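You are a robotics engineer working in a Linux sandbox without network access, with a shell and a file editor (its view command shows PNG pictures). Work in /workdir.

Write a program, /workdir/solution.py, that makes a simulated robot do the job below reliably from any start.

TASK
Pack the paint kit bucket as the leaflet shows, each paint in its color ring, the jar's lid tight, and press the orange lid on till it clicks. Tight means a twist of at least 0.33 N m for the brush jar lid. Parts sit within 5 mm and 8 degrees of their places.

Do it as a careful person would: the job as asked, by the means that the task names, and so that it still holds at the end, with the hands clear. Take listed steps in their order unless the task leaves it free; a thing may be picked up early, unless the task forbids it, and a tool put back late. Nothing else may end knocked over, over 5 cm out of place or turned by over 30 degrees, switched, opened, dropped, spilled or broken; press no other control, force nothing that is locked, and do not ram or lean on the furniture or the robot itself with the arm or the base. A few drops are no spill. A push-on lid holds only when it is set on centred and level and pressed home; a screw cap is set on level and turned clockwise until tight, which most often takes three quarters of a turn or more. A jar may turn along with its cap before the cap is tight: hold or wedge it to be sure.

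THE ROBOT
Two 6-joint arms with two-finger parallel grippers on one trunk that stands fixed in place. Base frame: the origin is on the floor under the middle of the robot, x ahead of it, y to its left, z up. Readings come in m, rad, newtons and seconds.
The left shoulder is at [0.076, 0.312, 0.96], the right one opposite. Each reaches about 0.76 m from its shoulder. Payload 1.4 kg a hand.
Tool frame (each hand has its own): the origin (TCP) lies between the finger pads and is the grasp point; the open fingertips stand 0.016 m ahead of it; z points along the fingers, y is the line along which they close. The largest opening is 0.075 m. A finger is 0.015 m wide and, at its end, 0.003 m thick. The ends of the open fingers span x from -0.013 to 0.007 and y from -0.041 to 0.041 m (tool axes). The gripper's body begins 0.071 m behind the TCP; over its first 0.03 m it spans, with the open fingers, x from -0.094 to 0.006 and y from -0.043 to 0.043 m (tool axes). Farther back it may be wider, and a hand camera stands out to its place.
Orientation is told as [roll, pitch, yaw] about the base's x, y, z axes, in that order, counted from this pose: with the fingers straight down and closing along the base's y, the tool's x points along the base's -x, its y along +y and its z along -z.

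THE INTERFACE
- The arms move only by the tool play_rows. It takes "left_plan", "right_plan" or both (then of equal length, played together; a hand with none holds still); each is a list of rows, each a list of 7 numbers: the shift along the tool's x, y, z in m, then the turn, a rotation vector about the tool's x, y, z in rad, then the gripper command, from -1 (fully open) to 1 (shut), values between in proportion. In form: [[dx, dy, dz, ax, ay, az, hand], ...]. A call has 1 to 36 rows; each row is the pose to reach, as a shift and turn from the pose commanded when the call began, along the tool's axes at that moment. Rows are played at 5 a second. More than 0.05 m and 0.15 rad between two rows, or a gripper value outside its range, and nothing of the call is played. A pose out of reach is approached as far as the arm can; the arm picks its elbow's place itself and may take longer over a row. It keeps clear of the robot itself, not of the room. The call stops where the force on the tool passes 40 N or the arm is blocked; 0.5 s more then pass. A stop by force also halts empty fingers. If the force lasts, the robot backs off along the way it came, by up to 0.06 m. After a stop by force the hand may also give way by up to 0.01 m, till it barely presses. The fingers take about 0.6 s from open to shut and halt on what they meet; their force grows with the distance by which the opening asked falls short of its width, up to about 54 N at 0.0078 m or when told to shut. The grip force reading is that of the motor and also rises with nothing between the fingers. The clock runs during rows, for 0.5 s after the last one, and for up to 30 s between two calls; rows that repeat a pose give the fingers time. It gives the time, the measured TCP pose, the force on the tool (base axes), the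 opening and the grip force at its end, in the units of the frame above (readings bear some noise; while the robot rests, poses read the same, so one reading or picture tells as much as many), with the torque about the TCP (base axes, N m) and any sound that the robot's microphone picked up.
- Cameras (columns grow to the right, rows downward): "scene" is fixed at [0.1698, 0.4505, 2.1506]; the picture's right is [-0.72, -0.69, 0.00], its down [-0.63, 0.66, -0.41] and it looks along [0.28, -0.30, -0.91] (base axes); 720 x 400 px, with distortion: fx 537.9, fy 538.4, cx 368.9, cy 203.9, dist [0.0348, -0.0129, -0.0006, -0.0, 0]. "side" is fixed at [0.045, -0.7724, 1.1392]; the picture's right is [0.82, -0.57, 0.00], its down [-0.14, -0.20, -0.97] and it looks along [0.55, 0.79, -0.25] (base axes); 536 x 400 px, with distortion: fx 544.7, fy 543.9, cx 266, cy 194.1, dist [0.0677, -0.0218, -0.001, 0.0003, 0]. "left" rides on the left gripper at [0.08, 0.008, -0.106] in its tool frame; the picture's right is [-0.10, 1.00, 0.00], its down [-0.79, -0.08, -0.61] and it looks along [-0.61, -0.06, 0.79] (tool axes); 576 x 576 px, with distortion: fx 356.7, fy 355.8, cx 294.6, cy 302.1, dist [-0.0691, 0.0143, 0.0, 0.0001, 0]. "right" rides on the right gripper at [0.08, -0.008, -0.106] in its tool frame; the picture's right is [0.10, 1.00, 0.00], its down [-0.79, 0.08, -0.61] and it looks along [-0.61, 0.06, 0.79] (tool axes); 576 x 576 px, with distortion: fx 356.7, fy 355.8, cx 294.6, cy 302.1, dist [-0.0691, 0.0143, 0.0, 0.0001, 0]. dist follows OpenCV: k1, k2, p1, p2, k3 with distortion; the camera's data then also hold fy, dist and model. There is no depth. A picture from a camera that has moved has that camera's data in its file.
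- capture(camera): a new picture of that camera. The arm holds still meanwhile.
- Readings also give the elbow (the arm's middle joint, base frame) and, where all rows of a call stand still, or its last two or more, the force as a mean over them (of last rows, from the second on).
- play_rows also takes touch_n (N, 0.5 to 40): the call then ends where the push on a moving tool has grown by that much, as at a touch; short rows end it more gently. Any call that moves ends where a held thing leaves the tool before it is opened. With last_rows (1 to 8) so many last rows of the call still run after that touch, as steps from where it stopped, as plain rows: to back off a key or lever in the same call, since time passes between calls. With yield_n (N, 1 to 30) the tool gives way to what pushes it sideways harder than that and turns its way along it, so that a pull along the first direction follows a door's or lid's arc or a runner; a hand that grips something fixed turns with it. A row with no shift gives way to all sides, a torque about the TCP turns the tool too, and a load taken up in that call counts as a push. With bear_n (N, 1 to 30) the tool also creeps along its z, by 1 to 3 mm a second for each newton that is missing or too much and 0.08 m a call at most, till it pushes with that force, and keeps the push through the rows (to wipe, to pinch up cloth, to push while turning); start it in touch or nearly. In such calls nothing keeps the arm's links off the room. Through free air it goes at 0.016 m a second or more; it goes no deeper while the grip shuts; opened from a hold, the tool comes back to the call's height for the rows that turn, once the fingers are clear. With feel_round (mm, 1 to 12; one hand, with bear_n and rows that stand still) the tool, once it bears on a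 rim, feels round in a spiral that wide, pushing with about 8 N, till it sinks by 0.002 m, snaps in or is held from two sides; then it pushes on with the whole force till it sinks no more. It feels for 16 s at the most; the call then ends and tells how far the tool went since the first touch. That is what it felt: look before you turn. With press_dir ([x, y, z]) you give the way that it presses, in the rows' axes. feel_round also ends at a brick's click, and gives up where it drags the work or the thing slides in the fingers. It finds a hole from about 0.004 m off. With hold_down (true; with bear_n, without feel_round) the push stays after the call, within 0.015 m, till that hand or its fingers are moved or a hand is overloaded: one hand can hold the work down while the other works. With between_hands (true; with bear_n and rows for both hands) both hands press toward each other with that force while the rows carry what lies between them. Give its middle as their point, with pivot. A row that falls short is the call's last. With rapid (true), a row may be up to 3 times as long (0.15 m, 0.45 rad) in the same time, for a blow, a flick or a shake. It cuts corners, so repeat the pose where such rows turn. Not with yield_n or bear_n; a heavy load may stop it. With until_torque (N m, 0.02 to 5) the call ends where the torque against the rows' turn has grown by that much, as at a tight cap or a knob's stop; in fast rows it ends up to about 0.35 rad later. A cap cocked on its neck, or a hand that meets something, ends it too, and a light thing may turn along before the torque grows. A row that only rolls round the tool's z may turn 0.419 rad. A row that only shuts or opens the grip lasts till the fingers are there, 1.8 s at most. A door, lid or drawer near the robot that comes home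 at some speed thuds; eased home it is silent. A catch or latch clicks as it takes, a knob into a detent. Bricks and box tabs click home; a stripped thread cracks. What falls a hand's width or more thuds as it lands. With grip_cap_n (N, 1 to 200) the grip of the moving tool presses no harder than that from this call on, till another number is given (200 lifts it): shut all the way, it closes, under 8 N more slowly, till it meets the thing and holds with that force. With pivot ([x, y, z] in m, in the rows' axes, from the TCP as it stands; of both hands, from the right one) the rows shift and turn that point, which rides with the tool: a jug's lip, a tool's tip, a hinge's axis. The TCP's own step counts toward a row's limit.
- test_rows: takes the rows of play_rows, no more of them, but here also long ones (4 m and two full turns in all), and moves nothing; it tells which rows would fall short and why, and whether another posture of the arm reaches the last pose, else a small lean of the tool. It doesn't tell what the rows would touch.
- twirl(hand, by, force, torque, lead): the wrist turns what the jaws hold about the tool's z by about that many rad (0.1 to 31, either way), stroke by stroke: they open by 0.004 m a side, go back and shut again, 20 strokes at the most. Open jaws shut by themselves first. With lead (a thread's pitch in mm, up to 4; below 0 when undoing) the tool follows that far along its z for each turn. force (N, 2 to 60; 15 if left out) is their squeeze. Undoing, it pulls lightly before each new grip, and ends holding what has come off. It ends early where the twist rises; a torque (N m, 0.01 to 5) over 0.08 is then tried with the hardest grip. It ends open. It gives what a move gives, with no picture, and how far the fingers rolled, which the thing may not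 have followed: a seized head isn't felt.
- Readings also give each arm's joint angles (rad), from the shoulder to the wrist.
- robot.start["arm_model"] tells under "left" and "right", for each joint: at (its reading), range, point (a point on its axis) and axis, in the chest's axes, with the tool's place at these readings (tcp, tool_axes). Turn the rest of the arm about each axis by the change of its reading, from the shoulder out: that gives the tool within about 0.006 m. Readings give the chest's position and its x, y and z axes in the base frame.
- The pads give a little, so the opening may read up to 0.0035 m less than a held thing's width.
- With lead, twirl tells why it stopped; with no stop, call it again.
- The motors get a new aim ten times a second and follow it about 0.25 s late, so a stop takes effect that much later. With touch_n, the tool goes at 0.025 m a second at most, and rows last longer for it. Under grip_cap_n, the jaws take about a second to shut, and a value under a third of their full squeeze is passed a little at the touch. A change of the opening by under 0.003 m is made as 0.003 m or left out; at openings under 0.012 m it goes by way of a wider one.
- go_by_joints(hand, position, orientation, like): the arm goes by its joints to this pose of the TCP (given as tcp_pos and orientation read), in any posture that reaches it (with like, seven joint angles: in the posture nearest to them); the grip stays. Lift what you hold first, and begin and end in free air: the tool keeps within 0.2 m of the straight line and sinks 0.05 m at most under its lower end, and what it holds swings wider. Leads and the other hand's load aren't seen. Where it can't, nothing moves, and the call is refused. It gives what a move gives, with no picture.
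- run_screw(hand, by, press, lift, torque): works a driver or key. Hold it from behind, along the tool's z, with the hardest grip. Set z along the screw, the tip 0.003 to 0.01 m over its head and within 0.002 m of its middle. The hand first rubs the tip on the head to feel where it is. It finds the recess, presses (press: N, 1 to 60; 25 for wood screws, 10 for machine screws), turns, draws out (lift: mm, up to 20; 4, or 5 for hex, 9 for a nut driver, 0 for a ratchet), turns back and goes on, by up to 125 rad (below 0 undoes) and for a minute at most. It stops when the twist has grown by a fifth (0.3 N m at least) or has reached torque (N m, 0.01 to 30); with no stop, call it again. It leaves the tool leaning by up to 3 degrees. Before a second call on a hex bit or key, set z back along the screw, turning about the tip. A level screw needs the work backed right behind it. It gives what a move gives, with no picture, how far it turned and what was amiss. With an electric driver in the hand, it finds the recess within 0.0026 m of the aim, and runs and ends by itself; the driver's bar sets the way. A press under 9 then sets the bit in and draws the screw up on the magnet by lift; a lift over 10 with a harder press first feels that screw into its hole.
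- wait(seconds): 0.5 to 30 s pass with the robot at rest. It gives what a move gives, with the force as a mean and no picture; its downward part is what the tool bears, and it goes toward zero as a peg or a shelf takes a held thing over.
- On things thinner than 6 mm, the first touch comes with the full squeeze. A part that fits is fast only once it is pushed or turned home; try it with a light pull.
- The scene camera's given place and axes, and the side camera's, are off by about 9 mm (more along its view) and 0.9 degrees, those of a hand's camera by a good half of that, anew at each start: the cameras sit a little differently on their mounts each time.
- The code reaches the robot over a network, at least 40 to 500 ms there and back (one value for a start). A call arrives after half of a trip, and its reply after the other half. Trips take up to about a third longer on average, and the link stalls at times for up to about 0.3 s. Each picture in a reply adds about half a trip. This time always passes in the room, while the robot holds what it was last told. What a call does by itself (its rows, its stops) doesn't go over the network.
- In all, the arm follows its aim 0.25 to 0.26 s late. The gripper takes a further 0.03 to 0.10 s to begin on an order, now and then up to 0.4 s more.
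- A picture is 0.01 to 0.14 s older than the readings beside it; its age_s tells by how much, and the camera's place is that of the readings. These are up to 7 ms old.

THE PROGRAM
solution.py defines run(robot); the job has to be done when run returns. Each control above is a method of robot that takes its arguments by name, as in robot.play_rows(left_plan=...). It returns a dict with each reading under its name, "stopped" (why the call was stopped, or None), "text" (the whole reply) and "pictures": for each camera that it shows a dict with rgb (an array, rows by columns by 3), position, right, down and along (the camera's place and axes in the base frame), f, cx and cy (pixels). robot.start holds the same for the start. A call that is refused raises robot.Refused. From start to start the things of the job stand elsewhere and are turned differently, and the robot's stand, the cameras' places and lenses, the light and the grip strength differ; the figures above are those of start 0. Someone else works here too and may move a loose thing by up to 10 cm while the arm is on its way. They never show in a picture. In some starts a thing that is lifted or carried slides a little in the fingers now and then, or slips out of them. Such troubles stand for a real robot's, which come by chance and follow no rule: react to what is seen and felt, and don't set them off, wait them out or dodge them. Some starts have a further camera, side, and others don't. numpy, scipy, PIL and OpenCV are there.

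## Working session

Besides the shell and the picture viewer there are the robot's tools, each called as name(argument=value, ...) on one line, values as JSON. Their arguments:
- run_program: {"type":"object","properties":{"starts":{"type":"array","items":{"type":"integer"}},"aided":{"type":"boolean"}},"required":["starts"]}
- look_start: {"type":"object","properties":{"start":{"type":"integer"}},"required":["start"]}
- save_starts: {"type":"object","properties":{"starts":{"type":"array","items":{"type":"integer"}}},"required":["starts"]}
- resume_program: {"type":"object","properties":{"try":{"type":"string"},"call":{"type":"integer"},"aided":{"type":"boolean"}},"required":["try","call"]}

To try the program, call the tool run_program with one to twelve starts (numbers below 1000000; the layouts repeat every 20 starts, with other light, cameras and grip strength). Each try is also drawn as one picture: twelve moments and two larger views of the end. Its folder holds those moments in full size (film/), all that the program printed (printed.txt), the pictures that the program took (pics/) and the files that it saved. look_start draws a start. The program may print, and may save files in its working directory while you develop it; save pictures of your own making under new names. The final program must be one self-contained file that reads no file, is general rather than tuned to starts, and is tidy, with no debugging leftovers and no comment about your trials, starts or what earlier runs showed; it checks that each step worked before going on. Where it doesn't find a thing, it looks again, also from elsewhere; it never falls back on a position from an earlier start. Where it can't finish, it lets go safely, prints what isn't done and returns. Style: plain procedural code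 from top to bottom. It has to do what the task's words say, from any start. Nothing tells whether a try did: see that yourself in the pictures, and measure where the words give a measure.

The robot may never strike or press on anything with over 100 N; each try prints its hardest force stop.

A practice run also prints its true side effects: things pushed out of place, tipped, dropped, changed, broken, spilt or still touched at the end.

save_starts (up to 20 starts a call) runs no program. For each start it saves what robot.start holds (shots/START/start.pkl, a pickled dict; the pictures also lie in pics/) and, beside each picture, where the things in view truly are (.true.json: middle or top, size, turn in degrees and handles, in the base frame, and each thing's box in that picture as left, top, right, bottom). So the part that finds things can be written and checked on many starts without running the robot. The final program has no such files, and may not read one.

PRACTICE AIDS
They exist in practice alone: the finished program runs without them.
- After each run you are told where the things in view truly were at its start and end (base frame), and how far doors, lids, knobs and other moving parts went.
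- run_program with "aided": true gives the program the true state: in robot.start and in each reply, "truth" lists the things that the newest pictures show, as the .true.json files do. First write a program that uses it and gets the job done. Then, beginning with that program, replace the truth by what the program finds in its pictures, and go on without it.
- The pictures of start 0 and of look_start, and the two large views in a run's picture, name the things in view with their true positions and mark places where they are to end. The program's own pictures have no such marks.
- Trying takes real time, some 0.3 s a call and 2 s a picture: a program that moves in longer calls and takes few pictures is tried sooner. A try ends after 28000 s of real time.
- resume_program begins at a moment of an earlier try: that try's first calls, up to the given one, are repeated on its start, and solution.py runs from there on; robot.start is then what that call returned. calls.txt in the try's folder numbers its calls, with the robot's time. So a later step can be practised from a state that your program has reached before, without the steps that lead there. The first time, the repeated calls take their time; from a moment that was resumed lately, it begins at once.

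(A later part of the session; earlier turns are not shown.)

```bash
cd /workdir && cat src/i_lids.py src/j_job.py src/z_dev.py
```

```text
# ---------------------------------------------------------------- the jar's lid

TIGHT = 0.6
STROKE = 24 * DEG
MEETING = frame((0.44, -0.01, 0.235)) @ spin(Z, 45 * DEG) @ spin(-Y, 35 * DEG)


def swing(w, arm, T, axis, start, end, push=0.0, pace=0.6):
    """Takes the tool through the pose T, turned about the z axis of a frame from one angle to another."""
    poses = axis @ spin(Z, between(start, end, 1 + int(abs(end - start) / 0.15))) @ inv(axis) @ T
    return travel(w, arm, [arm.q, *reach(w, arm, poses, arm.q)[0]], pace, push=push)


def stroke_start(w, arm):
    """The tool's pose on the jar's lid from which it has room for one stroke between the bucket's walls."""
    top, bearing = apply(w.things["cap"].T, [0, 0, 0.0135]), yaw_of(w.things["bucket"].T) + 60 * DEG
    starts, ends = (pointing(top, b, np.arange(-11, -2) * DEG) @ frame(-PAD) for b in (bearing, bearing - STROKE))
    return starts[np.minimum(reach(w, arm, ends)[1], 0.18).argmax()]


def screw_on(w):
    """Starts the lid on its thread in short strokes, pressing so that the jar stays. Returns whether the fingers hold it."""
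    arm, cap = w.arms["right"], w.things["cap"]
    plan = Record(arm=arm, tool=stroke_start(w, arm), width=0.045, opening=0.051)
    if not approach(w, "cap", plan) or not clasp(w, plan):
        return False
    for _ in range(3):
        tool, axis = stroke_start(w, arm), frame(cap.T[:3, 3])
        swing(w, arm, tool, axis, 0, -STROKE, push=13)
        ease(w, arm)
        set_fingers(w, arm, plan.opening)
        swing(w, arm, tool, axis, -STROKE, -4 * DEG)
        loosen(w, w.things["bucket"].slot, 1.5 * MM * ON_MAT)
        look(w, arm.name)
        home_in(w, arm, stroke_start(w, arm), PAD, 1.5 * MM)
        if not clasp(w, plan):
            return False
    return True


def twist_of(w, arm, axis):
    """The torque with which the hand turns clockwise about the z axis of a frame, as the motors tell it."""
    return np.array(w.reply[arm.name + "_torque"]) @ axis[:3, 2]


def hand_over(w, giver, taker):
    giver.holds, taker.holds = None, giver.holds
    put(w, taker.holds, taker.name, w.things[taker.holds].T, IN_HAND)


def regrip(w, right, left, start):
    """Lets go of the lid while the left hand holds the jar, and grips it again at the start of a stroke."""
    jar, grasp = w.things["jar"], inv(start.jar) @ start.tool
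    ease(w, right)
    set_fingers(w, right, 0.06)
    turned = yaw_of(inv(start.jar) @ jar.T)
    put(w, "jar", "right", jar.T @ spin(Z, -turned), IN_HAND)
    hand_over(w, right, left)
    swing(w, right, jar.T @ grasp, jar.T, turned, 0)
    for _ in range(3):
        look(w, "right")
        home_in(w, right, jar.T @ grasp, PAD, 2.5 * MM)
        set_fingers(w, right, 0)
        if still_held(right):
            hand_over(w, left, right)
            return
        set_fingers(w, right, 0.06)
    raise RuntimeError("the jar's lid could not be gripped again")


def twist_tight(w, right, left):
    """Turns the lid, stroke by stroke, while the left hand holds the jar. Returns whether the torque was reached."""
    jar = w.things["jar"]
    start = Record(jar=jar.T, tool=right.T)
    swing(w, right, right.T, jar.T, 0, -5 * DEG, pace=0.3)
    free = twist_of(w, right, jar.T)
    set_fingers(w, left, 0)
    left.width, left.shut = 0.042, 0.04
    for _ in range(7):
        torque, angle = 0, 0
        while angle < 80 and still_held(left) and still_held(right):
            step = 8 if torque < 0.2 else 3
            swing(w, right, right.T, jar.T, 0, -step * DEG, pace=0.3)
            torque, angle = twist_of(w, right, jar.T) - free, angle + step
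            if torque > TIGHT:
                print(f"the jar's lid is tight: {torque:.2f} N m")
                return True
        if not still_held(left):
            break
        regrip(w, right, left, start)
    return False


def tighten(w):
    """Lifts the jar by its lid to the other hand, which holds it for the twisting. Returns whether the lid is tight."""
    right, left, jar = w.arms["right"], w.arms["left"], w.things["jar"]
    put(w, "cap", "jar", jar.T @ frame(0.0645 * Z), 0.3 * ON_MAT)
    put(w, "jar", "right", jar.T, IN_HAND)
    right.holds, grasp = "jar", inv(jar.T) @ right.T
    if not lifted(w, right, right.T, between(0, 0.15, 6)):
        return False
    turned = spin(Z, 15 * DEG + yaw_of(grasp @ DOWN))
    if not travel(w, right, reach(w, right, MEETING @ inv(turned) @ grasp, right.q)[0], 0.6):
        return False
    hold = turned @ pointing([0, 0, 0.024], -110 * DEG, 100 * DEG) @ frame(-PAD)
    left.grip = -1.0
    tight = False
    if go_over(w, left, jar.T @ hold @ frame(-0.08 * Z)) and shows(look(w, "left"), ["jar"]):
        hold = jar.T @ hold
        home_in(w, left, hold @ frame(-0.06 * Z), within=2 * MM)
        travel(w, left, reach(w, left, hold @ frame(np.outer([-0.03, 0], Z)), left.q)[0], 0.5)
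        tight = twist_tight(w, right, left)
        ease(w, right)
        set_fingers(w, left, 0.075)
        travel(w, left, reach(w, left, hold @ frame(np.outer([-0.03, -0.09], Z)), left.q)[0], 0.7)
        loosen(w, jar.slot, IN_HAND * MM)
    else:
        put(w, "cap", "right", w.things["cap"].T, IN_HAND)
        put(w, "jar", "caddy", seat_pose(w, SEATS["jar"]), IN_HAND)
        right.holds = "cap"
    park(w, left)
    return tight


def close_jar(w):
    for _ in range(4):
        carry(w, "cap", seat_for)
        tight = screw_on(w) and tighten(w)
        carry(w, "jar", seat_for)
        if tight:
            return
    raise RuntimeError("the jar's lid is not tight")


# ---------------------------------------------------------------- the bucket's lid

def draw_near(w):
    """Hooks two open fingers behind the lid's handle and draws it over the mat toward the robot."""
    lid = w.things["lid"]
    arm = w.arms["left" if lid.T[1, 3] > 0 else "right"]
    leans = np.arange(25, 65, 3) * DEG
    hooks = np.array([pointing([0.014 + 0.02 * np.tan(a), 0, 0.022], 0, a) @ frame([-7 * MM, 0, -14 * MM]) for a in leans])
    fine = np.min([reach(w, arm, raised(lid.T @ hooks, dz))[1] for dz in (0, 0.05)], 0) > 0.08
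    hook = hooks[fine.argmax()]
    make_way(w, arm)
    arm.grip = 1 - 0.06 / 0.0375
    start = lid.T
    if not go_over(w, arm, raised(lid.T @ hook, 0.05)) or not shows(observe(w, arm), ["lid"]):
        lid.doubted = True
    if lid.doubted or norm(lid.T[:3, 3] - start[:3, 3]) > 0.015:
        return
    home_in(w, arm, raised(lid.T @ hook, 0.035), within=2 * MM)
    lifted(w, arm, lid.T @ hook, [0.015, 0])
    home_in(w, arm, lid.T @ hook, within=1.5 * MM)
    goal = frame([0.485, np.sign(lid.T[1, 3]) * 0.28, 0])
    way = nudged(lid.T, between(np.zeros(6), gap(lid.T, goal @ frame(-0.008 * X)), 10))
    travel(w, arm, reach(w, arm, way @ hook, arm.q)[0], 0.3)
    lifted(w, arm, frame(0.006 * X) @ arm.T, [0, 0.025, 0.05])
    put(w, "lid", None, goal, 8 * ON_MAT * [1, 1, 1, 1, 1, 0.4])
    observe(w, arm)


def press_home(w, arm):
    """Sets the held lid on the bucket and presses harder and harder. Returns whether it clicked."""
    clicks = w.clicks
    if bring_in(w, arm, SEATS["lid"]):
        for push in (8, 14, 20, 25, 30, 35):
            if w.clicks == clicks:
                travel(w, arm, [arm.q], push=push)
        ease(w, arm)
    return w.clicks > clicks


def close_bucket(w):
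    for _ in range(7):
        settle_doubts(w)
        things = known(w, ["lid"])
        plan = plan_carry(w, "lid", holds_now(w, "lid", things), SEATS["lid"], things)
        if plan and (plan.arm.holds or take(w, "lid", plan)) and press_home(w, plan.arm):
            let_go(w, plan.arm, SEATS["lid"])
            return
        if not plan and w.things["lid"].parent is None:
            draw_near(w)
    raise RuntimeError("the bucket's lid did not click")
# ---------------------------------------------------------------- the job

def seat_mm(parent, position, entry, drop=0, **more):
    return seat_on(parent, frame(np.multiply(position, MM)), entry * MM, drop * MM, **more)


SEATS = {"caddy": seat_mm("bucket", (0, 0, 4), 94, 8),
         "jar": seat_mm("caddy", (*HOLES["jar"][:2], 4), 24, 12),
         "cap": seat_mm("jar", (0, 0, 66), 10, hands=["right"], hidden=True),
         **{name: seat_mm("caddy", (*HOLES[name][:2], 4), 24, 12) for name in ("varnish", *PAINTS)},
         "tray": seat_mm("bucket", (0, 0, 98.5), 37, hidden=True),
         "brush 1": seat_mm("tray", (46, 0, 3), 9), "brush 2": seat_mm("tray", (-46, 0, 3), 9),
         "dauber 1": seat_mm("tray", (0, 66, 3), 9), "dauber 2": seat_mm("tray", (0, -66, 3), 9),
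         "lid": seat_mm("bucket", (0, 0, 124), 11.5)}
WORK_PLACE = frame((0.455, -0.03, 0))


def end_pose(name):
    return end_pose(SEATS[name].parent) @ SEATS[name].local if name in SEATS else WORK_PLACE


def staged(w, name):
    """The other things as they will stand when this one's turn comes."""
    before = ["bucket", *list(SEATS)[:list(SEATS).index(name)]]
    return [posed(w, other, end_pose(other)) for other in before] + known(w, [*before, name])


def end_seat(name):
    return seat_on(None, end_pose(name), SEATS[name].entry, SEATS[name].drop, SEATS[name].hands)


def waiting_spot(w, name):
    return stopover(w, name, end_seat(name), known(w, [name]), staged(w, name))


def clear_for_bucket(w, name):
    """Sets a small thing aside if it is in the bucket's way, or could not be packed from where it is."""
    thing, then = w.things[name], staged(w, name)
    in_the_way = room(then[:1], apply(thing.T, thing.skin)).min() < 0.015
    if in_the_way or not plan_carry(w, name, holds_now(w, name, then), end_seat(name), then):
        carry(w, name, waiting_spot)


def seat_for(w, name):
    return SEATS.get(name, seat_on(None, WORK_PLACE))


def pack(w, name):
    if name == "lid":
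        close_bucket(w)
    elif name == "cap":
        close_jar(w)
    else:
        carry(w, name, seat_for)


def small_things(w):
    return sorted((name for name in SEATS if name not in LARGE), key=lambda n: (n in HOLES, -w.things[n].high[1]))


def withdraw(w):
    """Puts down what the hands still hold, on a free spot or else where they are, and takes them out of the way."""
    check_grips(w)
    for arm in w.arms.values():
        for spot in free_spots(w, arm.holds, known(w, family(w, arm.holds)), arm.name)[:3] if arm.holds else ():
            if arm.holds:
                set_down(w, arm, seat_on(None, spot))
        while arm.holds:
            height = arm.T[2, 3]
            lifted(w, arm, arm.T, [-0.012], 0.15)
            if arm.T[2, 3] > height - 5 * MM:
                let_go(w, arm, seat_on(None, np.eye(4)))
        park(w, arm)


def run(robot):
    w, todo = new_world(robot), ["bucket", *SEATS]
    try:
        survey(w)
        for name in small_things(w):
            clear_for_bucket(w, name)
        while todo:
            pack(w, todo[0])
            todo.pop(0)
        print("the kit is packed and its lid has clicked")
    except (RuntimeError, ValueError, robot.Refused) as trouble:
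        print(f"stopped, as {trouble}; not done: {', '.join(todo)}")
    withdraw(w)
import pickle, time, os, sys, traceback, copy
np.set_printoptions(precision=1, suppress=True, linewidth=200)
import ctypes
    for f in ("scipy_openblas_set_num_threads64_", "scipy_openblas_set_num_threads", "openblas_set_num_threads"):
        getattr(ctypes.CDLL(l), f, lambda n: 0)(1)
cv2.setNumThreads(1)
RESUME = None; STOP = 99; LIMIT = 4200; VERB = 1; AFTER = None
D = Record(calls=0, pics=0, truth=None, t0=time.time(), clock=0)
TRUE = {"caddy": "paint caddy", "varnish": "varnish bottle", "jar": "brush jar", "tray": "brush tray", "cap": "brush jar lid", "lid": "paint kit lid", "brush": "short foam brush", "dauber": "sponge dauber"}
class Spy:
    def __init__(s, r): s.r = r; s.start = r.start; s.Refused = r.Refused
    def __getattr__(s, k):
        def f(**a):
            if time.time() - D.t0 > LIMIT and not getattr(D, "over", 0): D.over = 1; raise TimeoutError("dev limit")
            D.calls += 1; r = getattr(s.r, k)(**a); D.clock = r.get("time_s", D.clock); D.last = r
            if r.get("truth") and k == "capture": D.truth = r["truth"]
            extra = [l for l in r["text"].split("\n") if any(x in l.lower() for x in ("sound", "heard", "reach", "stopped", "short"))]
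            if r["stopped"] or extra or VERB > 2: say("  !", k, {x: y for x, y in a.items() if "plan" not in x and x != "press_dir"}, (" | ".join(extra) or str(r["stopped"]))[:170])
            return r
        return f
def say(*a, loud=False):
    os.makedirs("dbg", exist_ok=True); print(f"[{D.calls}]", *a, file=open("dbg/log.txt", "a"))
    if loud: print(f"[{D.calls} {D.clock:.0f}s]", *a, flush=True)
def snapshot(w):
    return dict(x=w.x, P=w.P, level=w.level, arms=w.arms, cameras=w.cameras, calls=D.calls, pics=D.pics, extra={k: v for k, v in vars(w).items() if k not in ("robot", "x", "P", "level", "arms", "cameras", "things", "reply")},
                things={n: {k: v for k, v in vars(t).items() if k not in ("shape", "skin", "G", "low", "high")} for n, t in w.things.items()})
def restore(s, robot=None):
    w = Record(robot=robot, x=s["x"].copy(), P=s["P"].copy(), level=s["level"], arms=copy.deepcopy(s["arms"]), cameras=s["cameras"], things={}, reply=None, **{"clicks": 0, **s["extra"]})
    for n, shape in kit_shapes().items():
        skin = skin_of(shape); w.things[n] = Record(shape=shape, skin=skin, low=skin.min(0), high=skin.max(0), **{"doubted": False, **s["things"][n]})
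    for a in w.arms.values(): a.watches = getattr(a, "watches", False)
    refresh(w, w.x); D.calls, D.pics = s["calls"], s["pics"]
    return w
def overlay(w, pic, k=1.0):
    T = known(w); E = visible_edges(pic, pic.C, T, T); uv = project(pic, pic.C, E.P)
    im = cv2.resize(np.clip(pic.image * (0.7 + 0.3 * pic.clear[..., None]) * 1.2, 0, 255).astype("u1"), None, fx=k, fy=k, interpolation=cv2.INTER_CUBIC)
    if len(uv):
        off, sure = find_edges(pic, uv, E.n, E.step, 2)
        for u, o, s in zip(uv, off, sure): cv2.circle(im, tuple(int(round(v)) for v in (u + .5) * k - .5), 1, (0, 255, 0) if s > .3 and abs(o) < 1.2 else (255, 0, 255), -1)
    return im
def true_of(w, name):
    if not D.truth or name in ("mat", "bucket"): return None
    t = w.things[name]; c = apply(inv(node_of(w, "base", w.x)[0]) @ t.T, (t.low + t.high) / 2)
    L = [e for e in (D.truth["things"] if isinstance(D.truth, dict) else D.truth) if e["name"] == TRUE.get(name.split()[0], "travel paint")]
    if not L: return None
    e = min(L, key=lambda e: norm(e["centre"] - c)); return (c - e["centre"]) * 1e3, e
_take_picture, _look, _put, _travel, _home_in = take_picture, look, put, travel, home_in
def take_picture(w, camera):
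    p = w.robot.capture(camera=camera)["pictures"][camera]; D.pics += 1
    os.makedirs("dbg", exist_ok=True); s = snapshot(w); s["P"] = s["P"].astype("f4"); s["truth"] = D.truth; s["camera"] = camera
    s["picture"] = {**p, "rgb": cv2.imencode(".png", p["rgb"])[1]}
    pickle.dump(s, open(f"dbg/p{D.pics:03d}.pkl", "wb"))
    return prepare(w, camera, p)
def look(w, camera):
    pic = _look(w, camera); S = pic.support; arm = w.arms.get(camera)
    cv2.imwrite(f"dbg/p{D.pics:03d}.jpg", overlay(w, pic)[..., ::-1], [1, 85])
    o = f"  look {D.pics} {camera[0]} all {np.average([v[0] for v in S.values()], weights=[v[1] for v in S.values()]) if S else 0:.2f}"
    o += " low:" + ",".join(f"{n}{v[0]:.1f}/{v[1]}" for n, v in S.items() if v[0] < 0.4 and v[1] > 15 and n != "mat")
    n = getattr(D, "focus", None)
    if n:
        o += f" | {n} {S.get(n, (0, 0))[0]:.2f}/{S.get(n, (0, 0))[1]}"; a = true_of(w, n); par = getattr(D, "parent", None); b = true_of(w, par) if par and w.things[n].parent else None
        if a: o += f" err {a[0] - b[0]} rel" if b else f" err {a[0]}"; o += f" tilt {tilt_of(w.things[n].T) / DEG:.1f}/{a[1]['tilt']}"
    if VERB: say(o)
    return pic
def home_in(w, arm, T, *a, **k):
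    m0 = miss_of(arm, T, a[0] if a else np.zeros(3)); c = D.calls; m = _home_in(w, arm, T, *a, **k)
    if VERB > 1: say("  home", m0 * 1e3, "->", m * 1e3, D.calls - c)
    return m
_play = play
def play(w, arm, aims, **o):
    a0, q0, T0 = arm.aim.copy(), arm.q.copy(), arm.T; r = _play(w, arm, aims, **o); os.makedirs("dbg", exist_ok=True)
    pickle.dump(dict(call=D.calls, hand=arm.name, a0=a0, q0=q0, T0=T0, aims=np.array(aims), q=arm.q, aim=arm.aim, side=arm.side, T=arm.T, holds=arm.holds, o=o,
                     reply={k: v for k, v in w.reply.items() if k not in ("pictures", "truth")}), open("dbg/trace.pkl", "ab"))
    return r
_set_fingers = set_fingers
def set_fingers(w, arm, opening):
    _set_fingers(w, arm, opening)
    if opening == 0: say(f"  shut {arm.opening * 1e3:.1f}")
def wrap_fn(name, before=None, show=lambda r: r):
    f = globals()[name]
    def g(w, *a, **k):
        if before: before(w, *a, **k)
        r = f(w, *a, **k); say(name, "->", show(r)); return r
    globals()[name] = g
_lower = lower
def lower(w, arm, seat):
    m0 = short_of(w, arm, seat, 0)[:3]; f0 = w.reply[arm.name + "_ft_force"][2]; r = _lower(w, arm, seat)
    say("  lower", r, "from", -m0 * 1e3, "to", -short_of(w, arm, seat, 0)[:3] * 1e3, f"drop {seat.drop * 1e3:.0f} Fz {f0}->{w.reply[arm.name + '_ft_force'][2]}"); return r
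def _b_take(w, name, plan):
    D.focus = name; g = plan.tool
    say(f"take {name} at {w.things[name].T[:3, 3] * 1e3} {plan.arm.name} merit {plan.merit:.1f} lean {np.arccos(min(1, -g[2, 2])) / DEG:.0f} bearing {yaw_of(plan.tool @ DOWN) / DEG:.0f}")
def _b_set(w, arm, seat, *a):
    D.parent = seat.parent; say(f"set {arm.holds} w {arm.opening * 1e3:.1f} on {seat.parent} {seat_pose(w, seat)[:3, 3] * 1e3}")
wrap_fn("take", _b_take); wrap_fn("set_down", _b_set); wrap_fn("hunt", lambda w, n: say("hunt", n)); wrap_fn("locate")
for _n in ("screw_on", "regrip", "twist_tight", "tighten", "draw_near"): wrap_fn(_n)
wrap_fn("press_home")
_twist_of = twist_of
def twist_of(w, arm, axis):
    r = _twist_of(w, arm, axis); say(f"  twist {r:.2f} left {_twist_of(w, w.arms['left'], axis):.2f} F", np.array(w.reply["right_ft_force"]), np.array(w.reply["left_ft_force"]), f"yaw {yaw_of(inv(MEETING) @ arm.T @ DOWN) / DEG:.0f}"); return r
_check_grips = check_grips
def check_grips(w):
    for a in w.arms.values():
        if a.holds and not still_held(a): say(f"NOTE LOST {a.holds} at {w.things[a.holds].T[:3, 3] * 1e3}")
    _check_grips(w)
def steps(w):
    return [(clear_for_bucket, name) for name in small_things(w)] + [(pack, name) for name in ("bucket", *SEATS)]
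def run(robot):
    spy = Spy(robot)
    if RESUME:
        w = restore(pickle.load(open(f"/workdir/runs/{RESUME[0]}/dbg/s{RESUME[1]}.pkl", "rb")), spy); first = RESUME[-1]
    else:
        w = new_world(spy); survey(w); first = 0
        say("survey", " ".join(f"{t.name}{t.T[:2, 3] * 1e3}" for t in known(w)), f"cpu {time.time() - D.t0:.0f}")
    os.makedirs("dbg", exist_ok=True)
    try:
        for i, (action, name) in enumerate(steps(w)):
            if i < first: continue
            pickle.dump(snapshot(w), open(f"dbg/s{i}.pkl", "wb")); D.focus = None
            if i >= STOP: say("STOP", i); break
            say(f"== STEP {i} {action.__name__[:4]} {name} real {time.time() - D.t0:.0f}"); action(w, name)
        if AFTER: AFTER(w)
    except Exception:
        say(traceback.format_exc()[-700:]); print(traceback.format_exc()[-120:]); pickle.dump(snapshot(w), open("dbg/send.pkl", "wb"))
    if STOP == 99 and not getattr(D, "over", 0): withdraw(w)
    say("END real", round(time.time() - D.t0), loud=True)
```

```bash
cd /workdir && cat pe tr.py bench.py off.py; ./pe 040 13 24 | head -60
```

```text
#!/bin/bash
# pe run start step: each peck with the last look before it
./lg $1 $2 | awk "/STEP $3 /,/STEP $(($3+1)) /" | grep -B1 "lower" | grep -v "^--" | sed 's/.*look \([0-9]*\) .*| [a-z]* /\1 /; s/drop [0-9]*//; s/ rel tilt/ t/; s/lower//' | paste - - | cut -c1-150
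import sys,glob,pickle,numpy as np
np.set_printoptions(suppress=True,linewidth=220)
def trace(run,s=''):
    f=open(sorted(glob.glob(f'/workdir/runs/{int(run):03d}_start{s}*'))[0]+'/dbg/trace.pkl','rb'); L=[]
    while True:
        try: L.append(pickle.load(f))
        except EOFError: return L
if __name__=='__main__':
    I=lambda v:' '.join(f'{x:4.0f}' for x in v)
    for t in trace(sys.argv[1],sys.argv[4] if len(sys.argv)>4 else ''):
        if int(sys.argv[2])<=t['call']<=int(sys.argv[3]):
            h=t['hand']; print(t['call'],h[0],f"{len(t['aims']):2d}",'dq',I((t['q']-t['q0'])*1e3),'|lag',I((t['aims'][-1]-t['q'])*1e3),'|dT',I((t['T'][:3,3]-t['T0'][:3,3])*1e3),'|F',I(t['reply'][h+'_ft_force']),'|q',' '.join(f'{x:.2f}' for x in t['q']))
# bench.py [variant.py ...] [only=jar,cap] [v]: replays the looks of held things, error of foot vs seat against the truth
import sys,re,glob,os,pickle
from off import *
import devlib as L
from multiprocessing import Pool
RUNS=[r for a in sys.argv if a.startswith('runs=') for r in a[5:].split(',')] or ['036']
for a in sys.argv[1:]:
    if a.endswith('.py'): exec(open(a).read(),L.__dict__)
    elif a.startswith('x:'): exec(a[2:],L.__dict__)
only=[x for a in sys.argv if a.startswith('only=') for x in a[5:].split(',')]
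def episodes():
    E=[]
    for d in [d for r in RUNS for d in sorted(glob.glob(f'/workdir/runs/{r}_*'))]:
        cur=None
        for l in open(d+'/dbg/log.txt'):
            m=re.search(r'\] set (.*) w [\d.]+ on (\w+)',l)
            if m and m.group(2) in ('caddy','jar','tray') and not (E and E[-1][:2]==(d,m.group(1)) and not took): cur=(d,m.group(1),[]); E.append(cur); took=False
            elif 'take ->' in l: took=True
            elif 'set_down ->' in l or 'lower True' in l: cur=None
            elif cur and re.search(r'look (\d+) ',l) and len(cur[2])<8: cur[2].append(int(re.search(r'look (\d+) ',l).group(1)))
    return [e for e in E if e[2] and not (e[0].endswith('036_start10') and e[1] in ('brush 2','dauber 1')) and (not only or kind(e[1]) in only)]
def kind(n): return 'paint' if n in PAINTS else n.split()[0]
def error(w,name):
    seat=SEATS[name]; a,b=true_of(w,name),true_of(w,seat.parent)
    if not a or not b: return np.full(3,np.nan)
    par=w.things[seat.parent]; e=a[0]-b[0]
    if seat.parent!='jar':
        yt=b[1]['yaw']*DEG+np.pi/2; d=wrap(yaw_of(par.T)-yt,np.pi); r=par.T[:3,:3]@seat.local[:3,3]
        e=e-np.cross(Z*d,r)*1e3
    return e
def one(e):
    d,name,ns=e; out=[]
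    for i,n in enumerate(ns):
        S=pickle.load(open(f'{d}/dbg/p{n:03d}.pkl','rb')); S['P']=S['P'].astype(float); D.truth=S['truth']; p=dict(S['picture']); p['rgb']=cv2.imdecode(p['rgb'],1)
        if i==0: w=restore(S); w.random=np.random.default_rng(1)
        else:
            for h,arm in w.arms.items():
                o=S['arms'][h]; keep,sh=np.exp(-(norm(o.q-arm.q)+0.08*(norm(o.q-arm.q)>0))/0.6),arm.slots[2]
                w.x[sh]*=keep; w.P[sh,:]*=keep; w.P[:,sh]*=keep; loosen(w,sh,SHAKE*np.sqrt(1-keep**2)); arm.q,arm.way,arm.opening=o.q,o.way,o.opening
            refresh(w,w.x)
        L.take_picture=lambda w,c:L.prepare(w,c,p); pic=L._look(w,S['camera'])
        out.append((n,error(w,name),pic.support.get(name,(0,0))[0],pic.support.get(SEATS[name].parent,(0,0))[0]))
        if 'draw' in sys.argv: cv2.imwrite(f'/workdir/tmp/bn_{d.split("start")[1]}_{n}.png',overlay(w,pic,1.5)[...,::-1])
    return out
if __name__=='__main__':
    E=episodes(); R=Pool(2).map(one,E,1); K={}
    for e,r in zip(E,R):
        r=r[1:] or r; err=np.array([x[1] for x in r]); K.setdefault(kind(e[1]),[]).append((np.nanmean(norm(err[:,:2])**2),*np.nanmean(err,0),np.mean([x[2] for x in r]),np.mean([x[3] for x in r])))
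        if 'v' in sys.argv: print(e[0].split('_')[1],e[1],r[0][0],' '.join(f'({x[1][0]:.1f} {x[1][1]:.1f} {x[1][2]:.1f})' for x in (r[0],r[len(r)//2],r[-1])),f'{r[-1][2]:.2f} {r[-1][3]:.2f}')
    print(' | '.join(f'{k}[{len(v)}] rms {np.sqrt(np.nanmean(np.array(v)[:,0])):.2f} max {np.sqrt(np.nanmax(np.array(v)[:,0])):.1f} m{np.nanmean(v,0)[1:4]} s{np.mean(v,0)[4]:.2f}/{np.mean(v,0)[5]:.2f}' for k,v in K.items()).replace(' | ','\n'))
import sys,glob,subprocess,os
parts=[open(f).read() for f in sorted(glob.glob('/workdir/src/[a-y]_*.py'))]+[open('/workdir/src/z_dev.py').read()]
open('/workdir/devlib.py','w').write('\n\n'.join(parts)); sys.path.insert(0,'/workdir')
from devlib import *
import devlib
def rundir(run,s=''): return sorted(glob.glob(f'/workdir/runs/{run:03d}_start{s}*'))[0]
def load(run,key,s=''):
    return restore(pickle.load(open(f'{rundir(run,s)}/dbg/s{key}.pkl','rb')))
def loadpic(run,n,s=''):
    S=pickle.load(open(f'{rundir(run,s)}/dbg/p{n:03d}.pkl','rb')); S['P']=S['P'].astype(float); w=restore(S); D.truth=S['truth']
    p=dict(S['picture']); p['rgb']=cv2.imdecode(p['rgb'],1); return w,prepare(w,S['camera'],p)
def save(ims,cols=3):
    h=max(i.shape[0] for i in ims); w=max(i.shape[1] for i in ims); ims=[np.pad(i,((0,h-i.shape[0]),(0,w-i.shape[1]),(0,0))) for i in ims]
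    cols=min(cols,len(ims)); ims+=[ims[0]*0]*(-len(ims)%cols)
    cv2.imwrite('/workdir/tmp/a.png',np.vstack([np.hstack(ims[i:i+cols]) for i in range(0,len(ims),cols)])[...,::-1])cat: '/workdir/runs/032_start13*/dbg/log.txt': No such file or directory
```

```bash
cd /workdir && for s in 14 16 19; do echo "--- $s"; awk '/STEP 24/,/STEP 25/' runs/040_start$s/dbg/log.txt | cut -c1-190 | head -24; done
```

```text
--- 14
[642] == STEP 24 pack tray real 1588
[642] take tray at [ 677.9 -289.5    0.1] right merit 5.2 lean 37 bearing 1
[646]   look 154 r all 0.92 low: | tray 0.93/332 err [ 4.6  7.9 -6.4] tilt 0.0/0
[650]   look 155 r all 0.91 low: | tray 0.91/277 err [ 4.6  7.9 -6.5] tilt 0.0/0
[654]   look 156 r all 0.91 low: | tray 0.91/274 err [ 3.7  9.  -6.5] tilt 0.0/0
[659]   shut 0.0
[661] take -> False
[661] take tray at [ 683.5 -288.1    0.1] right merit 5.2 lean 37 bearing 2
[663]   look 157 r all 0.90 low: | tray 0.90/395 err [ 4.3  8.  -6.7] tilt 0.0/0
[663] take -> False
[663] take tray at [ 702.1 -310.2    0. ] right merit 4.8 lean 45 bearing 5
[665]   look 158 r all 0.96 low: | tray 0.97/289 err [ 3.9  8.2 -6.7] tilt 0.0/0
[669]   look 159 r all 0.87 low: | tray 0.87/277 err [ 3.8  8.2 -6.7] tilt 0.0/0
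[673]   look 160 r all 0.71 low: | tray 0.71/262 err [-1.3  8.4 -6.7] tilt 0.0/0
[678]   shut 55.4
[678] take -> True
[678] set tray w 55.4 on bucket [454.1 -34.7  98.8]
[682]   look 161 r all 0.60 low: | tray 0.62/259 err [-1.9  7.  -3.4] tilt 1.3/1
[683]   look 162 l all 0.66 low:blue0.4/22,caddy0.2/40,orange0.3/31,yellow0.1/17 | tray 0.80/323 err [ 3.8  7.4 -4. ] tilt 0.7/1
[687]   look 163 r all 0.71 low:caddy0.0/18 | tray 0.83/278 err [ 2.   6.8 -4.1] tilt 0.3/0
[688]   look 164 l all 0.76 low: | tray 0.83/300 err [ 2.8  6.8 -4. ] tilt 0.2/0
[691]   look 165 r all 0.82 low: | tray 0.87/237 err [ 2.4  6.8 -3.7] tilt 0.2/0
[692]   lower True from [-0.1 -0.1 40.4] to [0.3 0.5 0.5] drop 0 Fz -0.5->2.6
[696]   look 166 r all 0.83 low: | tray 0.81/246 err [ 1.6  7.2 -4.1] tilt 0.1/0
--- 16
[749] == STEP 24 pack tray real 1802
[749] take tray at [ 673.9 -295.9    0. ] right merit 5.2 lean 37 bearing -0
[753]   look 200 r all 0.54 low: | tray 0.53/376 err [ -1.7 -33.   -4.5] tilt 0.0/0
[753] take -> False
[753] take tray at [ 692.3 -282.6    0.1] right merit 5.2 lean 37 bearing -1
[755]   look 201 r all 0.52 low: | tray 0.51/285 err [ -0.5 -29.4  -4.6] tilt 0.0/0
[758]   look 202 r all 0.07 low:tray0.1/241 | tray 0.07/241 err [-19.5 -31.5  -4.6] tilt 0.0/0
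[759] take -> False
[759] hunt tray
[761]   look 203 r all 0.58 low: | tray 0.57/328 err [ -5.8 -26.6  -4.8] tilt 0.0/0
[762]   look 204 r all 0.62 low: | tray 0.58/328 err [ -4.9 -27.   -4.9] tilt 0.0/0
[762] hunt -> None
[762] take tray at [ 709.  -274.5   -0.1] right merit 4.8 lean 45 bearing -2
[764]   look 205 r all 0.55 low: | tray 0.54/307 err [ -3.6 -26.8  -4.9] tilt 0.0/0
[767]   look 206 r all 0.43 low: | tray 0.44/255 err [ -4.9 -27.6  -5.1] tilt 0.0/0
[771]   look 207 r all 0.88 low: | tray 0.88/283 err [-3.  -9.3 -5.1] tilt 0.0/0
[772] take -> False
[772] hunt tray
[774]   look 208 r all 0.48 low:tray0.3/288 | tray 0.27/288 err [50.6 -2.6 -5. ] tilt 0.0/0
[774] locate -> ['tray']
[775]   look 209 r all 0.94 low: | tray 0.98/362 err [ 1.1  0.6 -4.5] tilt 0.0/0
[775] hunt -> None
[775] take tray at [ 665.5 -249.8    0. ] right merit 5.5 lean 30 bearing 0
[777]   look 210 r all 0.91 low: | tray 0.91/343 err [ 1.   0.6 -4.6] tilt 0.0/0
--- 19
[557] == STEP 24 pack tray real 1441
[557] take tray at [ 693.2 -286.4   -0. ] right merit 4.8 lean 45 bearing 1
[561]   look 131 r all 0.04 low:tray0.0/277 | tray 0.04/277 err [ -0.  -38.9  -8.1] tilt 0.0/0
[561] take -> False
[561] hunt tray
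[563]   look 132 r all 0.51 low:dauber 20.2/39 | tray 0.51/328 err [ 15.5 -15.7  -8.2] tilt 0.0/0
[564]   look 133 r all 0.59 low: | tray 0.55/329 err [ 18.  -14.   -8.3] tilt 0.1/0
[564] hunt -> None
[564] take tray at [ 711.2 -261.6    0. ] right merit 4.8 lean 45 bearing 1
[566]   look 134 r all 0.46 low: | tray 0.43/251 err [ 19.1 -14.4  -8.7] tilt 0.1/0
[570]   look 135 r all 0.96 low: | tray 0.96/250 err [19.5  5.4 -8.8] tilt 0.0/0
[571] take -> False
[571] hunt tray
[573]   look 136 r all 0.93 low: | tray 0.97/342 err [19.3 12.1 -8.6] tilt 0.1/0
[574]   look 137 r all 0.93 low: | tray 0.97/341 err [19.2 12.2 -8.6] tilt 0.1/0
[574] hunt -> None
[574] take tray at [ 708.7 -234.9    0.2] right merit 4.8 lean 45 bearing 2
[576]   look 138 r all 0.86 low: | tray 0.85/245 err [19.5 12.2 -8.7] tilt 0.1/0
[580]   look 139 r all 0.84 low: | tray 0.84/259 err [19.6 12.1 -8.9] tilt 0.1/0
[584]   shut 55.5
[584] take -> True
[584] set tray w 55.5 on bucket [454.1 -35.6  98.8]
[588]   look 140 r all 0.56 low:green0.4/21,varnish0.2/33 | tray 0.68/257 err [16.5  9.3 -5.7] tilt 0.4/1
[589]   look 141 l all 0.74 low:blue0.3/28,caddy0.2/45,orange0.3/30 | tray 0.94/296 err [17.1  9.7 -5.9] tilt 0.6/1
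```

```bash
cd /workdir && cat lg sm; awk '/STEP 24/,/STEP 25/' runs/040_start13/dbg/log.txt | cut -c1-170 | sed 's/low:.*|/|/' | head -70
```

```text
#!/bin/bash
# lg run [start] -> log
cat /workdir/runs/$(printf %03d $1)_start$2*/dbg/log.txt | sed 's/ low: |/ |/; s/ low:$//; s/  */ /g; s/\[ /[/g'
#!/bin/bash
# sm run [start]: compact summary of a log
for d in /workdir/runs/$(printf %03d $1)_start${2:-*}; do echo "#### $d"; python3 - $d/dbg/log.txt <<'P'
import sys,re
o=''
for l in open(sys.argv[1]):
    m=re.match(r'\[(\d+)\] +(.*)',l)
    if not m: continue
    c,t=m.groups()
    if t.startswith('== STEP'):
        p=t.split()
        if o.endswith('] '): o=o[:o.rfind('\n')]
        o+=f"\n{p[2]} {' '.join(p[4:-2])} [{c}] "
    elif t.startswith('take') and ' at ' in t: p=t.split(); o+=f"{p[-7][0].upper()}{p[-3]}/{p[-1]} "
    elif t=='take -> False': o+=f'TAKE-FAIL[{c}] '
    elif t=='set_down -> False': o+=f'SET-FAIL[{c}] '
    elif t.startswith('lower'): o+='x' if 'False' in t else 'v '
    elif t.startswith('set ') and 'None' in t: o+='->('+' '.join(x.split('.')[0] for x in re.findall(r'-?[\d.]+',t[t.index('['):])[:2])+') '
    elif t.startswith('hunt') and '->' not in t: o+=t+' '
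    elif t.startswith('feel'): o+='f'
    elif t.startswith(('screw_on','regrip','lift_jar','tighten','draw_near')): o+=t.replace(' -> ',':').replace(':True','').replace(':None','')+' '
    elif t.startswith('!'): o+='{'+t[2:90]+'} ' if 'feel_round' not in t else ''
    elif t.startswith(('END','NOTE')): o+=t+' '
    elif t.startswith(('Trace','~')) : o+='ERR '
print(o); L=open(sys.argv[1]).read().split('\n'); print(*[l for l in L if 'Error' in l][-1:])
P
done
[717] == STEP 24 pack tray real 1801
[717] take tray at [ 680.1 -291.3    0. ] right merit 5.2 lean 37 bearing 0
[721]   look 180 r all 0.90 | tray 0.89/317 err [ 4.2  5.2 -4.6] tilt 0.0/0
[726]   look 181 r all 0.90 | tray 0.90/260 err [ 4.2  5.3 -4.7] tilt 0.0/0
[729]   shut 55.4
[729] take -> True
[729] set tray w 55.4 on bucket [457.  -34.8  98.9]
[733]   look 182 r all 0.65 | tray 0.81/242 err [ 2.5  4.1 -2.4] tilt 0.7/1
[734]   look 183 l all 0.75 | tray 0.86/313 err [ 2.9  4.9 -2.8] tilt 0.6/1
[737]   look 184 r all 0.71 | tray 0.82/247 err [ 2.   4.5 -2.4] tilt 0.6/1
[738]   look 185 l all 0.74 | tray 0.76/313 err [ 2.5  4.7 -2.8] tilt 0.5/1
[742]   look 186 r all 0.69 | tray 0.80/245 err [ 2.3  4.7 -3.1] tilt 0.5/1
[743]   look 187 l all 0.75 | tray 0.79/312 err [ 2.5  4.9 -3.3] tilt 0.6/1
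[745]   look 188 r all 0.73 | tray 0.84/244 err [ 1.8  4.6 -2.8] tilt 0.3/0
[746]   look 189 l all 0.79 | tray 0.81/313 err [ 2.3  4.7 -3.2] tilt 0.3/0
[747]   lower False from [ 0.6  0.9 43.8] to [ 4.5  3.7 36.4] drop 0 Fz -1.2->2.2
[750]   look 190 r all 0.71 | tray 0.81/245 err [ 2.6  4.7 -1.9] tilt 0.2/0
[751]   look 191 l all 0.83 | tray 0.83/307 err [ 2.5  4.8 -3.3] tilt 0.3/0
[755]   look 192 r all 0.71 | tray 0.82/244 err [ 2.3  3.8 -3.3] tilt 0.3/0
[756]   look 193 l all 0.78 | tray 0.83/308 err [ 2.7  5.  -3.4] tilt 0.3/0
[757]   lower False from [ 0.8 -0.7 43.6] to [ 1.7 -1.6 35.2] drop 0 Fz -0.8->5.8
[760]   look 194 r all 0.72 | tray 0.82/248 err [ 2.   4.3 -2.7] tilt 1.1/1
[761]   look 195 l all 0.79 | tray 0.84/307 err [ 2.7  4.5 -2.8] tilt 1.1/1
[764]   look 196 r all 0.70 | tray 0.81/243 err [ 2.1  4.9 -2.3] tilt 0.5/0
[765]   look 197 l all 0.77 | tray 0.83/311 err [ 2.7  5.  -2.3] tilt 0.5/0
[766]   lower False from [-1.4  0.4 44.6] to [-1.   0.1 33.9] drop 0 Fz -0.6->6.9
[769]   look 198 r all 0.68 | tray 0.80/246 err [ 2.4  4.3 -1.8] tilt 2.8/3
[770]   look 199 l all 0.83 | tray 0.88/303 err [ 2.6  4.3 -3.1] tilt 3.1/3
[773]   look 200 r all 0.63 | tray 0.75/247 err [ 2.1  5.  -2.8] tilt 0.6/1
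[774]   look 201 l all 0.75 | tray 0.75/307 err [ 2.2  4.9 -2.4] tilt 0.5/1
[775]   lower False from [ 0.3  2.4 46.6] to [ 4.2  5.6 36.5] drop 0 Fz -0.7->5.4
[778]   look 202 r all 0.68 | tray 0.77/246 err [ 1.   5.1 -3.3] tilt 1.3/1
[779]   look 203 l all 0.82 | tray 0.76/305 err [ 1.3  5.3 -2.6] tilt 1.3/1
[783]   look 204 r all 0.66 | tray 0.76/249 err [ 1.6  4.9 -3.5] tilt 0.2/0
[784]   look 205 l all 0.78 | tray 0.81/306 err [ 1.6  4.9 -3.3] tilt 0.4/0
[786]   look 206 r all 0.63 | tray 0.74/247 err [ 1.7  4.7 -2.7] tilt 0.2/0
[787]   look 207 l all 0.79 | tray 0.83/306 err [ 1.7  4.7 -2.6] tilt 0.2/0
[788]   lower False from [ 2.   0.1 43.3] to [ 6.   1.1 36.1] drop 0 Fz -0.1->2.9
[791]   look 208 r all 0.67 | tray 0.77/248 err [ 1.4  4.5 -2.4] tilt 0.2/0
[792]   look 209 l all 0.81 | tray 0.84/304 err [ 1.6  5.6 -2.3] tilt 0.2/0
[796]   look 210 r all 0.64 | tray 0.76/247 err [ 1.7  4.7 -3.4] tilt 0.4/1
[797]   look 211 l all 0.75 | tray 0.77/305 err [ 2.   4.7 -2.3] tilt 0.4/1
[798]   lower False from [-0.  -1.8 43.6] to [ 1.1 -1.6 35.7] drop 0 Fz -1.1->9.4
[801]   look 212 r all 0.61 | tray 0.72/246 err [ 1.   5.4 -2.1] tilt 1.1/1
[802]   look 213 l all 0.78 | tray 0.85/298 err [ 1.6  5.3 -2.2] tilt 1.2/2
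[805]   look 214 r all 0.61 | tray 0.72/246 err [ 1.   5.1 -3.1] tilt 0.6/0
[806]   look 215 l all 0.82 | tray 0.83/306 err [ 1.3  5.2 -3. ] tilt 0.5/0
[807]   lower False from [-2.8  4.  43.9] to [-1.   4.4 36.2] drop 0 Fz -0.6->8.2
[810]   look 216 r all 0.72 | tray 0.79/244 err [ 2.   4.9 -2.7] tilt 1.1/1
[811]   look 217 l all 0.80 | tray 0.84/297 err [ 2.   4.8 -2.6] tilt 1.3/1
[813]   look 218 r all 0.67 | tray 0.79/246 err [ 1.5  5.1 -2.6] tilt 0.3/0
[814]   look 219 l all 0.78 | tray 0.81/303 err [ 1.2  5.1 -2.6] tilt 0.4/0
[815]   lower False from [ 1.9  2.7 45.4] to [ 6.4  5.2 36.4] drop 0 Fz 1.2->4.7
[818]   look 220 r all 0.59 | tray 0.74/246 err [ 1.4  5.1 -2.6] tilt 0.2/0
[819]   look 221 l all 0.81 | tray 0.80/300 err [ 1.4  5.1 -2.5] tilt 0.2/0
[823]   look 222 r all 0.63 | tray 0.74/247 err [ 1.1  5.1 -3.2] tilt 0.7/1
[824]   look 223 l all 0.79 | tray 0.85/300 err [ 1.1  5.2 -2.9] tilt 0.8/1
[825]   lower False from [ 2.3 -3.  42. ] to [ 5.6 -1.3 36.2] drop 0 Fz -0.3->3.9
[828]   look 224 r all 0.63 | tray 0.72/247 err [ 1.7  5.  -2.4] tilt 0.5/1
[829]   look 225 l all 0.80 | tray 0.86/301 err [ 1.7  5.1 -3.2] tilt 0.6/1
[832]   look 226 r all 0.65 | tray 0.76/248 err [ 1.9  4.4 -3.1] tilt 0.1/0
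[833]   look 227 l all 0.76 | tray 0.82/301 err [ 2.2  5.5 -3.2] tilt 0.1/0
[834]   lower False from [-3.6 -2.6 44.7] to [-1.7 -2.2 36.1] drop 0 Fz -0.5->9.0
[838] set_down -> False
[838] set tray w 55.4 on bucket [459.3 -35.4  99. ]
[844]   look 228 r all 0.66 | tray 0.81/250 err [ 1.8  4.7 -3. ] tilt 0.5/1
[845]   look 229 l all 0.67 | tray 0.81/307 err [ 2.   4.8 -3.2] tilt 0.6/1
[848]   look 230 r all 0.62 | tray 0.75/246 err [ 1.8  5.2 -3.1] tilt 0.4/0
[849]   look 231 l all 0.76 | tray 0.77/305 err [ 1.8  5.2 -3. ] tilt 0.4/0
[851]   look 232 r all 0.67 | tray 0.79/248 err [ 2.2  4.4 -3.2] tilt 0.6/1
```

```bash
cd /workdir && python tr.py 40 739 790 13
```

```text
739 r  8 dq   -1    0  -11    4    2    6 |lag    8   16   11  -26   17  -12 |dT    2    1    3 |F   -0    0   -0 |q 0.67 0.50 1.49 0.65 1.96 0.54
740 r  8 dq   -0    1   13   -4   -3   -4 |lag   11   16    2  -21   17  -10 |dT   -2   -2   -4 |F    1   -0   -0 |q 0.67 0.50 1.51 0.64 1.96 0.54
741 r  9 dq    4    0  -15   13   -2    3 |lag    9   16    6  -27   20  -11 |dT   -0    2    4 |F   -0   -1   -0 |q 0.67 0.50 1.49 0.66 1.95 0.54
744 r  8 dq   -3   -1    8  -14   -2   -7 |lag    9   17    2  -22   24   -8 |dT    1    0   -1 |F    0    1   -1 |q 0.67 0.50 1.50 0.64 1.95 0.53
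747 r 10 dq    2    7   29  -56    5   -1 |lag    8   24   17  -23   19   -7 |dT    3    3   -7 |F    0    1    2 |q 0.67 0.50 1.53 0.59 1.96 0.53
748 r  2 dq   -3   -2    1   -1   -3   -0 |lag    3    2   -1    1    3    0 |dT    0    0    1 |F    0    0    1 |q 0.67 0.50 1.53 0.59 1.95 0.53
749 r  4 dq   -0   -1  -11   30    2    1 |lag    4  -27  -23    5    1   -0 |dT   -3   -3    1 |F    0    0   -3 |q 0.67 0.50 1.52 0.62 1.96 0.53
752 r  9 dq   -0   -5  -36   51   -4    9 |lag   -5  -23   11  -24   -4   11 |dT   -1   -0    9 |F    4    3   -1 |q 0.67 0.50 1.48 0.67 1.95 0.54
753 r  8 dq   -0   -0   22  -22    2   -3 |lag   -6  -23    4  -22   -1   13 |dT   -1   -1   -5 |F    3    2   -1 |q 0.67 0.50 1.50 0.65 1.96 0.54
754 r  9 dq   -5   -1   -2   -2    2    2 |lag   -2  -21    0  -18   -0   14 |dT    2   -1    2 |F    3    3   -1 |q 0.66 0.50 1.50 0.64 1.96 0.54
757 r 11 dq    3    6   30  -38    9   -1 |lag   -5   34   14  -36  -10   15 |dT    1   -1   -8 |F   -1    2    6 |q 0.66 0.50 1.53 0.61 1.97 0.54
758 r  2 dq   -0   -2    1   -1   -0   -3 |lag    0    2   -1    1    0    3 |dT   -0   -0    0 |F   -1    1    1 |q 0.66 0.50 1.53 0.61 1.97 0.54
759 r  4 dq    0    1  -19   35   -1    0 |lag   -0  -29  -18    4    1    3 |dT   -2   -2    3 |F    0   -0   -3 |q 0.66 0.50 1.51 0.64 1.97 0.54
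762 r  9 dq   -1   -7  -28   35   -6    9 |lag   -5  -23   13  -27  -11   13 |dT   -0    1    9 |F    4    3   -0 |q 0.66 0.49 1.48 0.68 1.96 0.55
763 r  8 dq    1   -0   15  -24   -5   -1 |lag   -4  -22   13  -27   -8   12 |dT    1    1   -3 |F    2    3   -1 |q 0.66 0.49 1.50 0.65 1.95 0.55
766 r 11 dq   -0    5   40  -51    1   -2 |lag   -4   35   19  -37   -8   15 |dT    0   -0  -11 |F    0    1    7 |q 0.66 0.50 1.54 0.60 1.96 0.54
767 r  2 dq    1   -2    2   -2   -0   -4 |lag   -1    2   -2    2    0    4 |dT    0    0    0 |F   -1    1    2 |q 0.66 0.50 1.54 0.60 1.95 0.54
768 r  4 dq   -1   -4  -10   26   -5   -1 |lag    0  -25  -30   18    5    5 |dT   -3   -2    3 |F    0    0   -4 |q 0.66 0.49 1.53 0.62 1.95 0.54
771 r 10 dq    9  -29   21  -31   27   -2 |lag   -4  -18    2  -21   -2   14 |dT    3   -0   10 |F    3    3   -1 |q 0.67 0.46 1.55 0.59 1.98 0.54
772 r  8 dq    3   -1   10  -25    6   -3 |lag   -4  -18    9  -28   -5   14 |dT    2    1   -1 |F    2    3   -1 |q 0.68 0.46 1.56 0.57 1.98 0.53
775 r 12 dq   -0   11   35  -66    0   10 |lag   -4   37   24  -29   -5    4 |dT    3    3  -10 |F   -1    0    5 |q 0.67 0.47 1.60 0.50 1.98 0.54
776 r  2 dq    1   -0   -1   -4    2    1 |lag   -1    0    1    4   -2   -1 |dT    1    1    1 |F    1    2    1 |q 0.68 0.47 1.60 0.50 1.99 0.54
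777 r  4 dq   -1   -8    2   21   -0   -1 |lag   -0  -23  -32   17   -1   -0 |dT   -4   -3    0 |F   -0    1   -4 |q 0.68 0.47 1.60 0.52 1.98 0.54
780 r 10 dq  -11   16  -65   78  -14  -22 |lag   -6   18   12  -26   -9   14 |dT    2   -4    7 |F    0    1   -0 |q 0.66 0.48 1.53 0.60 1.97 0.52
781 r  8 dq    1   -1   15  -15   -1    5 |lag   -5   18    2  -22   -3   15 |dT   -1   -0   -4 |F   -0    2    0 |q 0.67 0.48 1.55 0.58 1.97 0.53
782 r  9 dq    2    2  -19   12    5    4 |lag   -5   17   13  -31   -1   11 |dT    2    1    5 |F    0    1    0 |q 0.67 0.48 1.53 0.59 1.97 0.53
785 r  8 dq   -1   -0   10  -11    3   -6 |lag   -7   17   10  -30   -4   10 |dT    0   -1   -2 |F    0    0   -0 |q 0.67 0.48 1.54 0.58 1.98 0.53
788 r 10 dq   -3    2   36  -61    1   -0 |lag   -4   29   15  -25   -5   10 |dT    4    1   -7 |F    0    1    3 |q 0.66 0.49 1.58 0.52 1.98 0.53
789 r  2 dq    1   -0   -1    1    3   -1 |lag   -1    0    1   -1   -3    1 |dT    0   -0    1 |F    0    1    0 |q 0.66 0.48 1.58 0.52 1.98 0.52
790 r  4 dq    0   -6   -4   27   -1   -1 |lag   -1  -24  -27    8   -1    1 |dT   -4   -3    1 |F   -1   -0   -4 |q 0.66 0.48 1.57 0.55 1.98 0.52
```

```bash
cd /workdir && for d in runs/036_* runs/040_*; do echo "--- $d"; awk '/STEP 24/,/STEP 25/' $d/dbg/log.txt | grep -E "lower|take tray" | sed 's/drop 0//; s/  */ /g; s/take tray at.*merit//' | cut -c1-90 | tail -4; done
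```

```text
--- runs/036_start10
[617] lower False from [-2.5 0.2 42.1] to [-1.2 0.8 35.7] Fz -1.2->5.9
[642] lower False from [-0.5 0.3 44. ] to [ 1.5 1.6 35.9] Fz -0.2->4.3
[653] lower False from [ 0.4 0.3 44.7] to [ 7.8 4.2 36.3] Fz -0.9->4.9
[664] lower True from [-2. -0.7 43.5] to [-0.3 0.8 0.5] Fz -1.3->2.7
--- runs/036_start5
[1928] lower False from [ 2.4 -1. 43.5] to [ 4.5 0.6 35.5] Fz -0.1->5.8
[1936] lower False from [-0.5 -1.4 44.4] to [ 2. -2.1 36.7] Fz -1.4->5.9
[1944] lower False from [-2.7 3.4 45.6] to [-0.6 4. 36.5] Fz -1.5->6.2
[1970] lower True from [ 0.5 0.1 44.4] to [-0.7 0.5 0.5] Fz -0.7->1.6
--- runs/036_start6
[748]  4.8 lean 45 bearing -0
[768] lower False from [ 0.5 -0.4 43.8] to [ 4.3 1.9 35.6] Fz 0.9->1.1
[779] lower True from [-0.8 0.1 44.2] to [ 0.7 -0.1 0.4] Fz -1.7->2.6
--- runs/036_start7
--- runs/036_start8
[591]  5.2 lean 37 bearing -0
[621] lower True from [ 0.1 -0.3 43.1] to [-0. 0.7 0.9] Fz -1.3->2.9
--- runs/036_start9
--- runs/040_start11
[677]  5.2 lean 30 bearing -1
[709] lower False from [-0.2 -0.3 42.9] to [-0. 0.3 34.4] Fz 0.3->5.9
[725] lower True from [-0.6 -0.9 44.4] to [ 2.5 -0. 1. ] Fz -0.2->1.7
--- runs/040_start13
[815] lower False from [ 1.9 2.7 45.4] to [ 6.4 5.2 36.4] Fz 1.2->4.7
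[825] lower False from [ 2.3 -3. 42. ] to [ 5.6 -1.3 36.2] Fz -0.3->3.9
[834] lower False from [-3.6 -2.6 44.7] to [-1.7 -2.2 36.1] Fz -0.5->9.0
[856] lower True from [-0. -0.8 42.8] to [ 1. -0.4 0.5] Fz -0.1->4.1
--- runs/040_start14
[642]  5.2 lean 37 bearing 1
[661]  5.2 lean 37 bearing 2
[663]  4.8 lean 45 bearing 5
[692] lower True from [-0.1 -0.1 40.4] to [0.3 0.5 0.5] Fz -0.5->2.6
--- runs/040_start15
[702] lower False from [-0.6 2.9 44.3] to [ 1.6 5.2 34.9] Fz -0.7->5.7
[735] lower False from [ 0.6 -0.4 42.9] to [ 4.7 2.9 36.7] Fz 0.3->2.4
[745] lower False from [-0.6 0.4 42.2] to [ 1.7 2.7 35.6] Fz -1.3->4.0
[758] lower True from [-2. -0.1 46. ] to [-0.3 1. 1.7] Fz -0.9->2.9
--- runs/040_start16
[775]  5.5 lean 30 bearing 0
[791]  5.2 lean 37 bearing -0
[823] lower False from [-1. -0.1 42.8] to [ 1.1 2.4 36.1] Fz -0.7->2.3
[836] lower True from [-0. 0.2 43.8] to [0.1 0.1 1.2] Fz -0.2->3.6
--- runs/040_start17
[691] lower False from [ 3.2 -2.2 43.3] to [10.2 1. 35. ] Fz -0.8->3.6
[703] lower False from [-2.9 -3.4 44.5] to [-1.9 -2.4 36.3] Fz -1.4->9.9
[728] lower False from [-0.8 0.3 42.2] to [ 2.5 3.2 36.1] Fz 0.0->0.9
[741] lower True from [-0.7 0.7 43.2] to [ 1.4 -0.3 0.8] Fz -0.7->3.4
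--- runs/040_start18
--- runs/040_start19
[557]  4.8 lean 45 bearing 1
[564]  4.8 lean 45 bearing 1
[574]  4.8 lean 45 bearing 2
[600] lower True from [-0.1 0.2 43.3] to [-0.4 1.5 0.4] Fz 0.2->2.7
```

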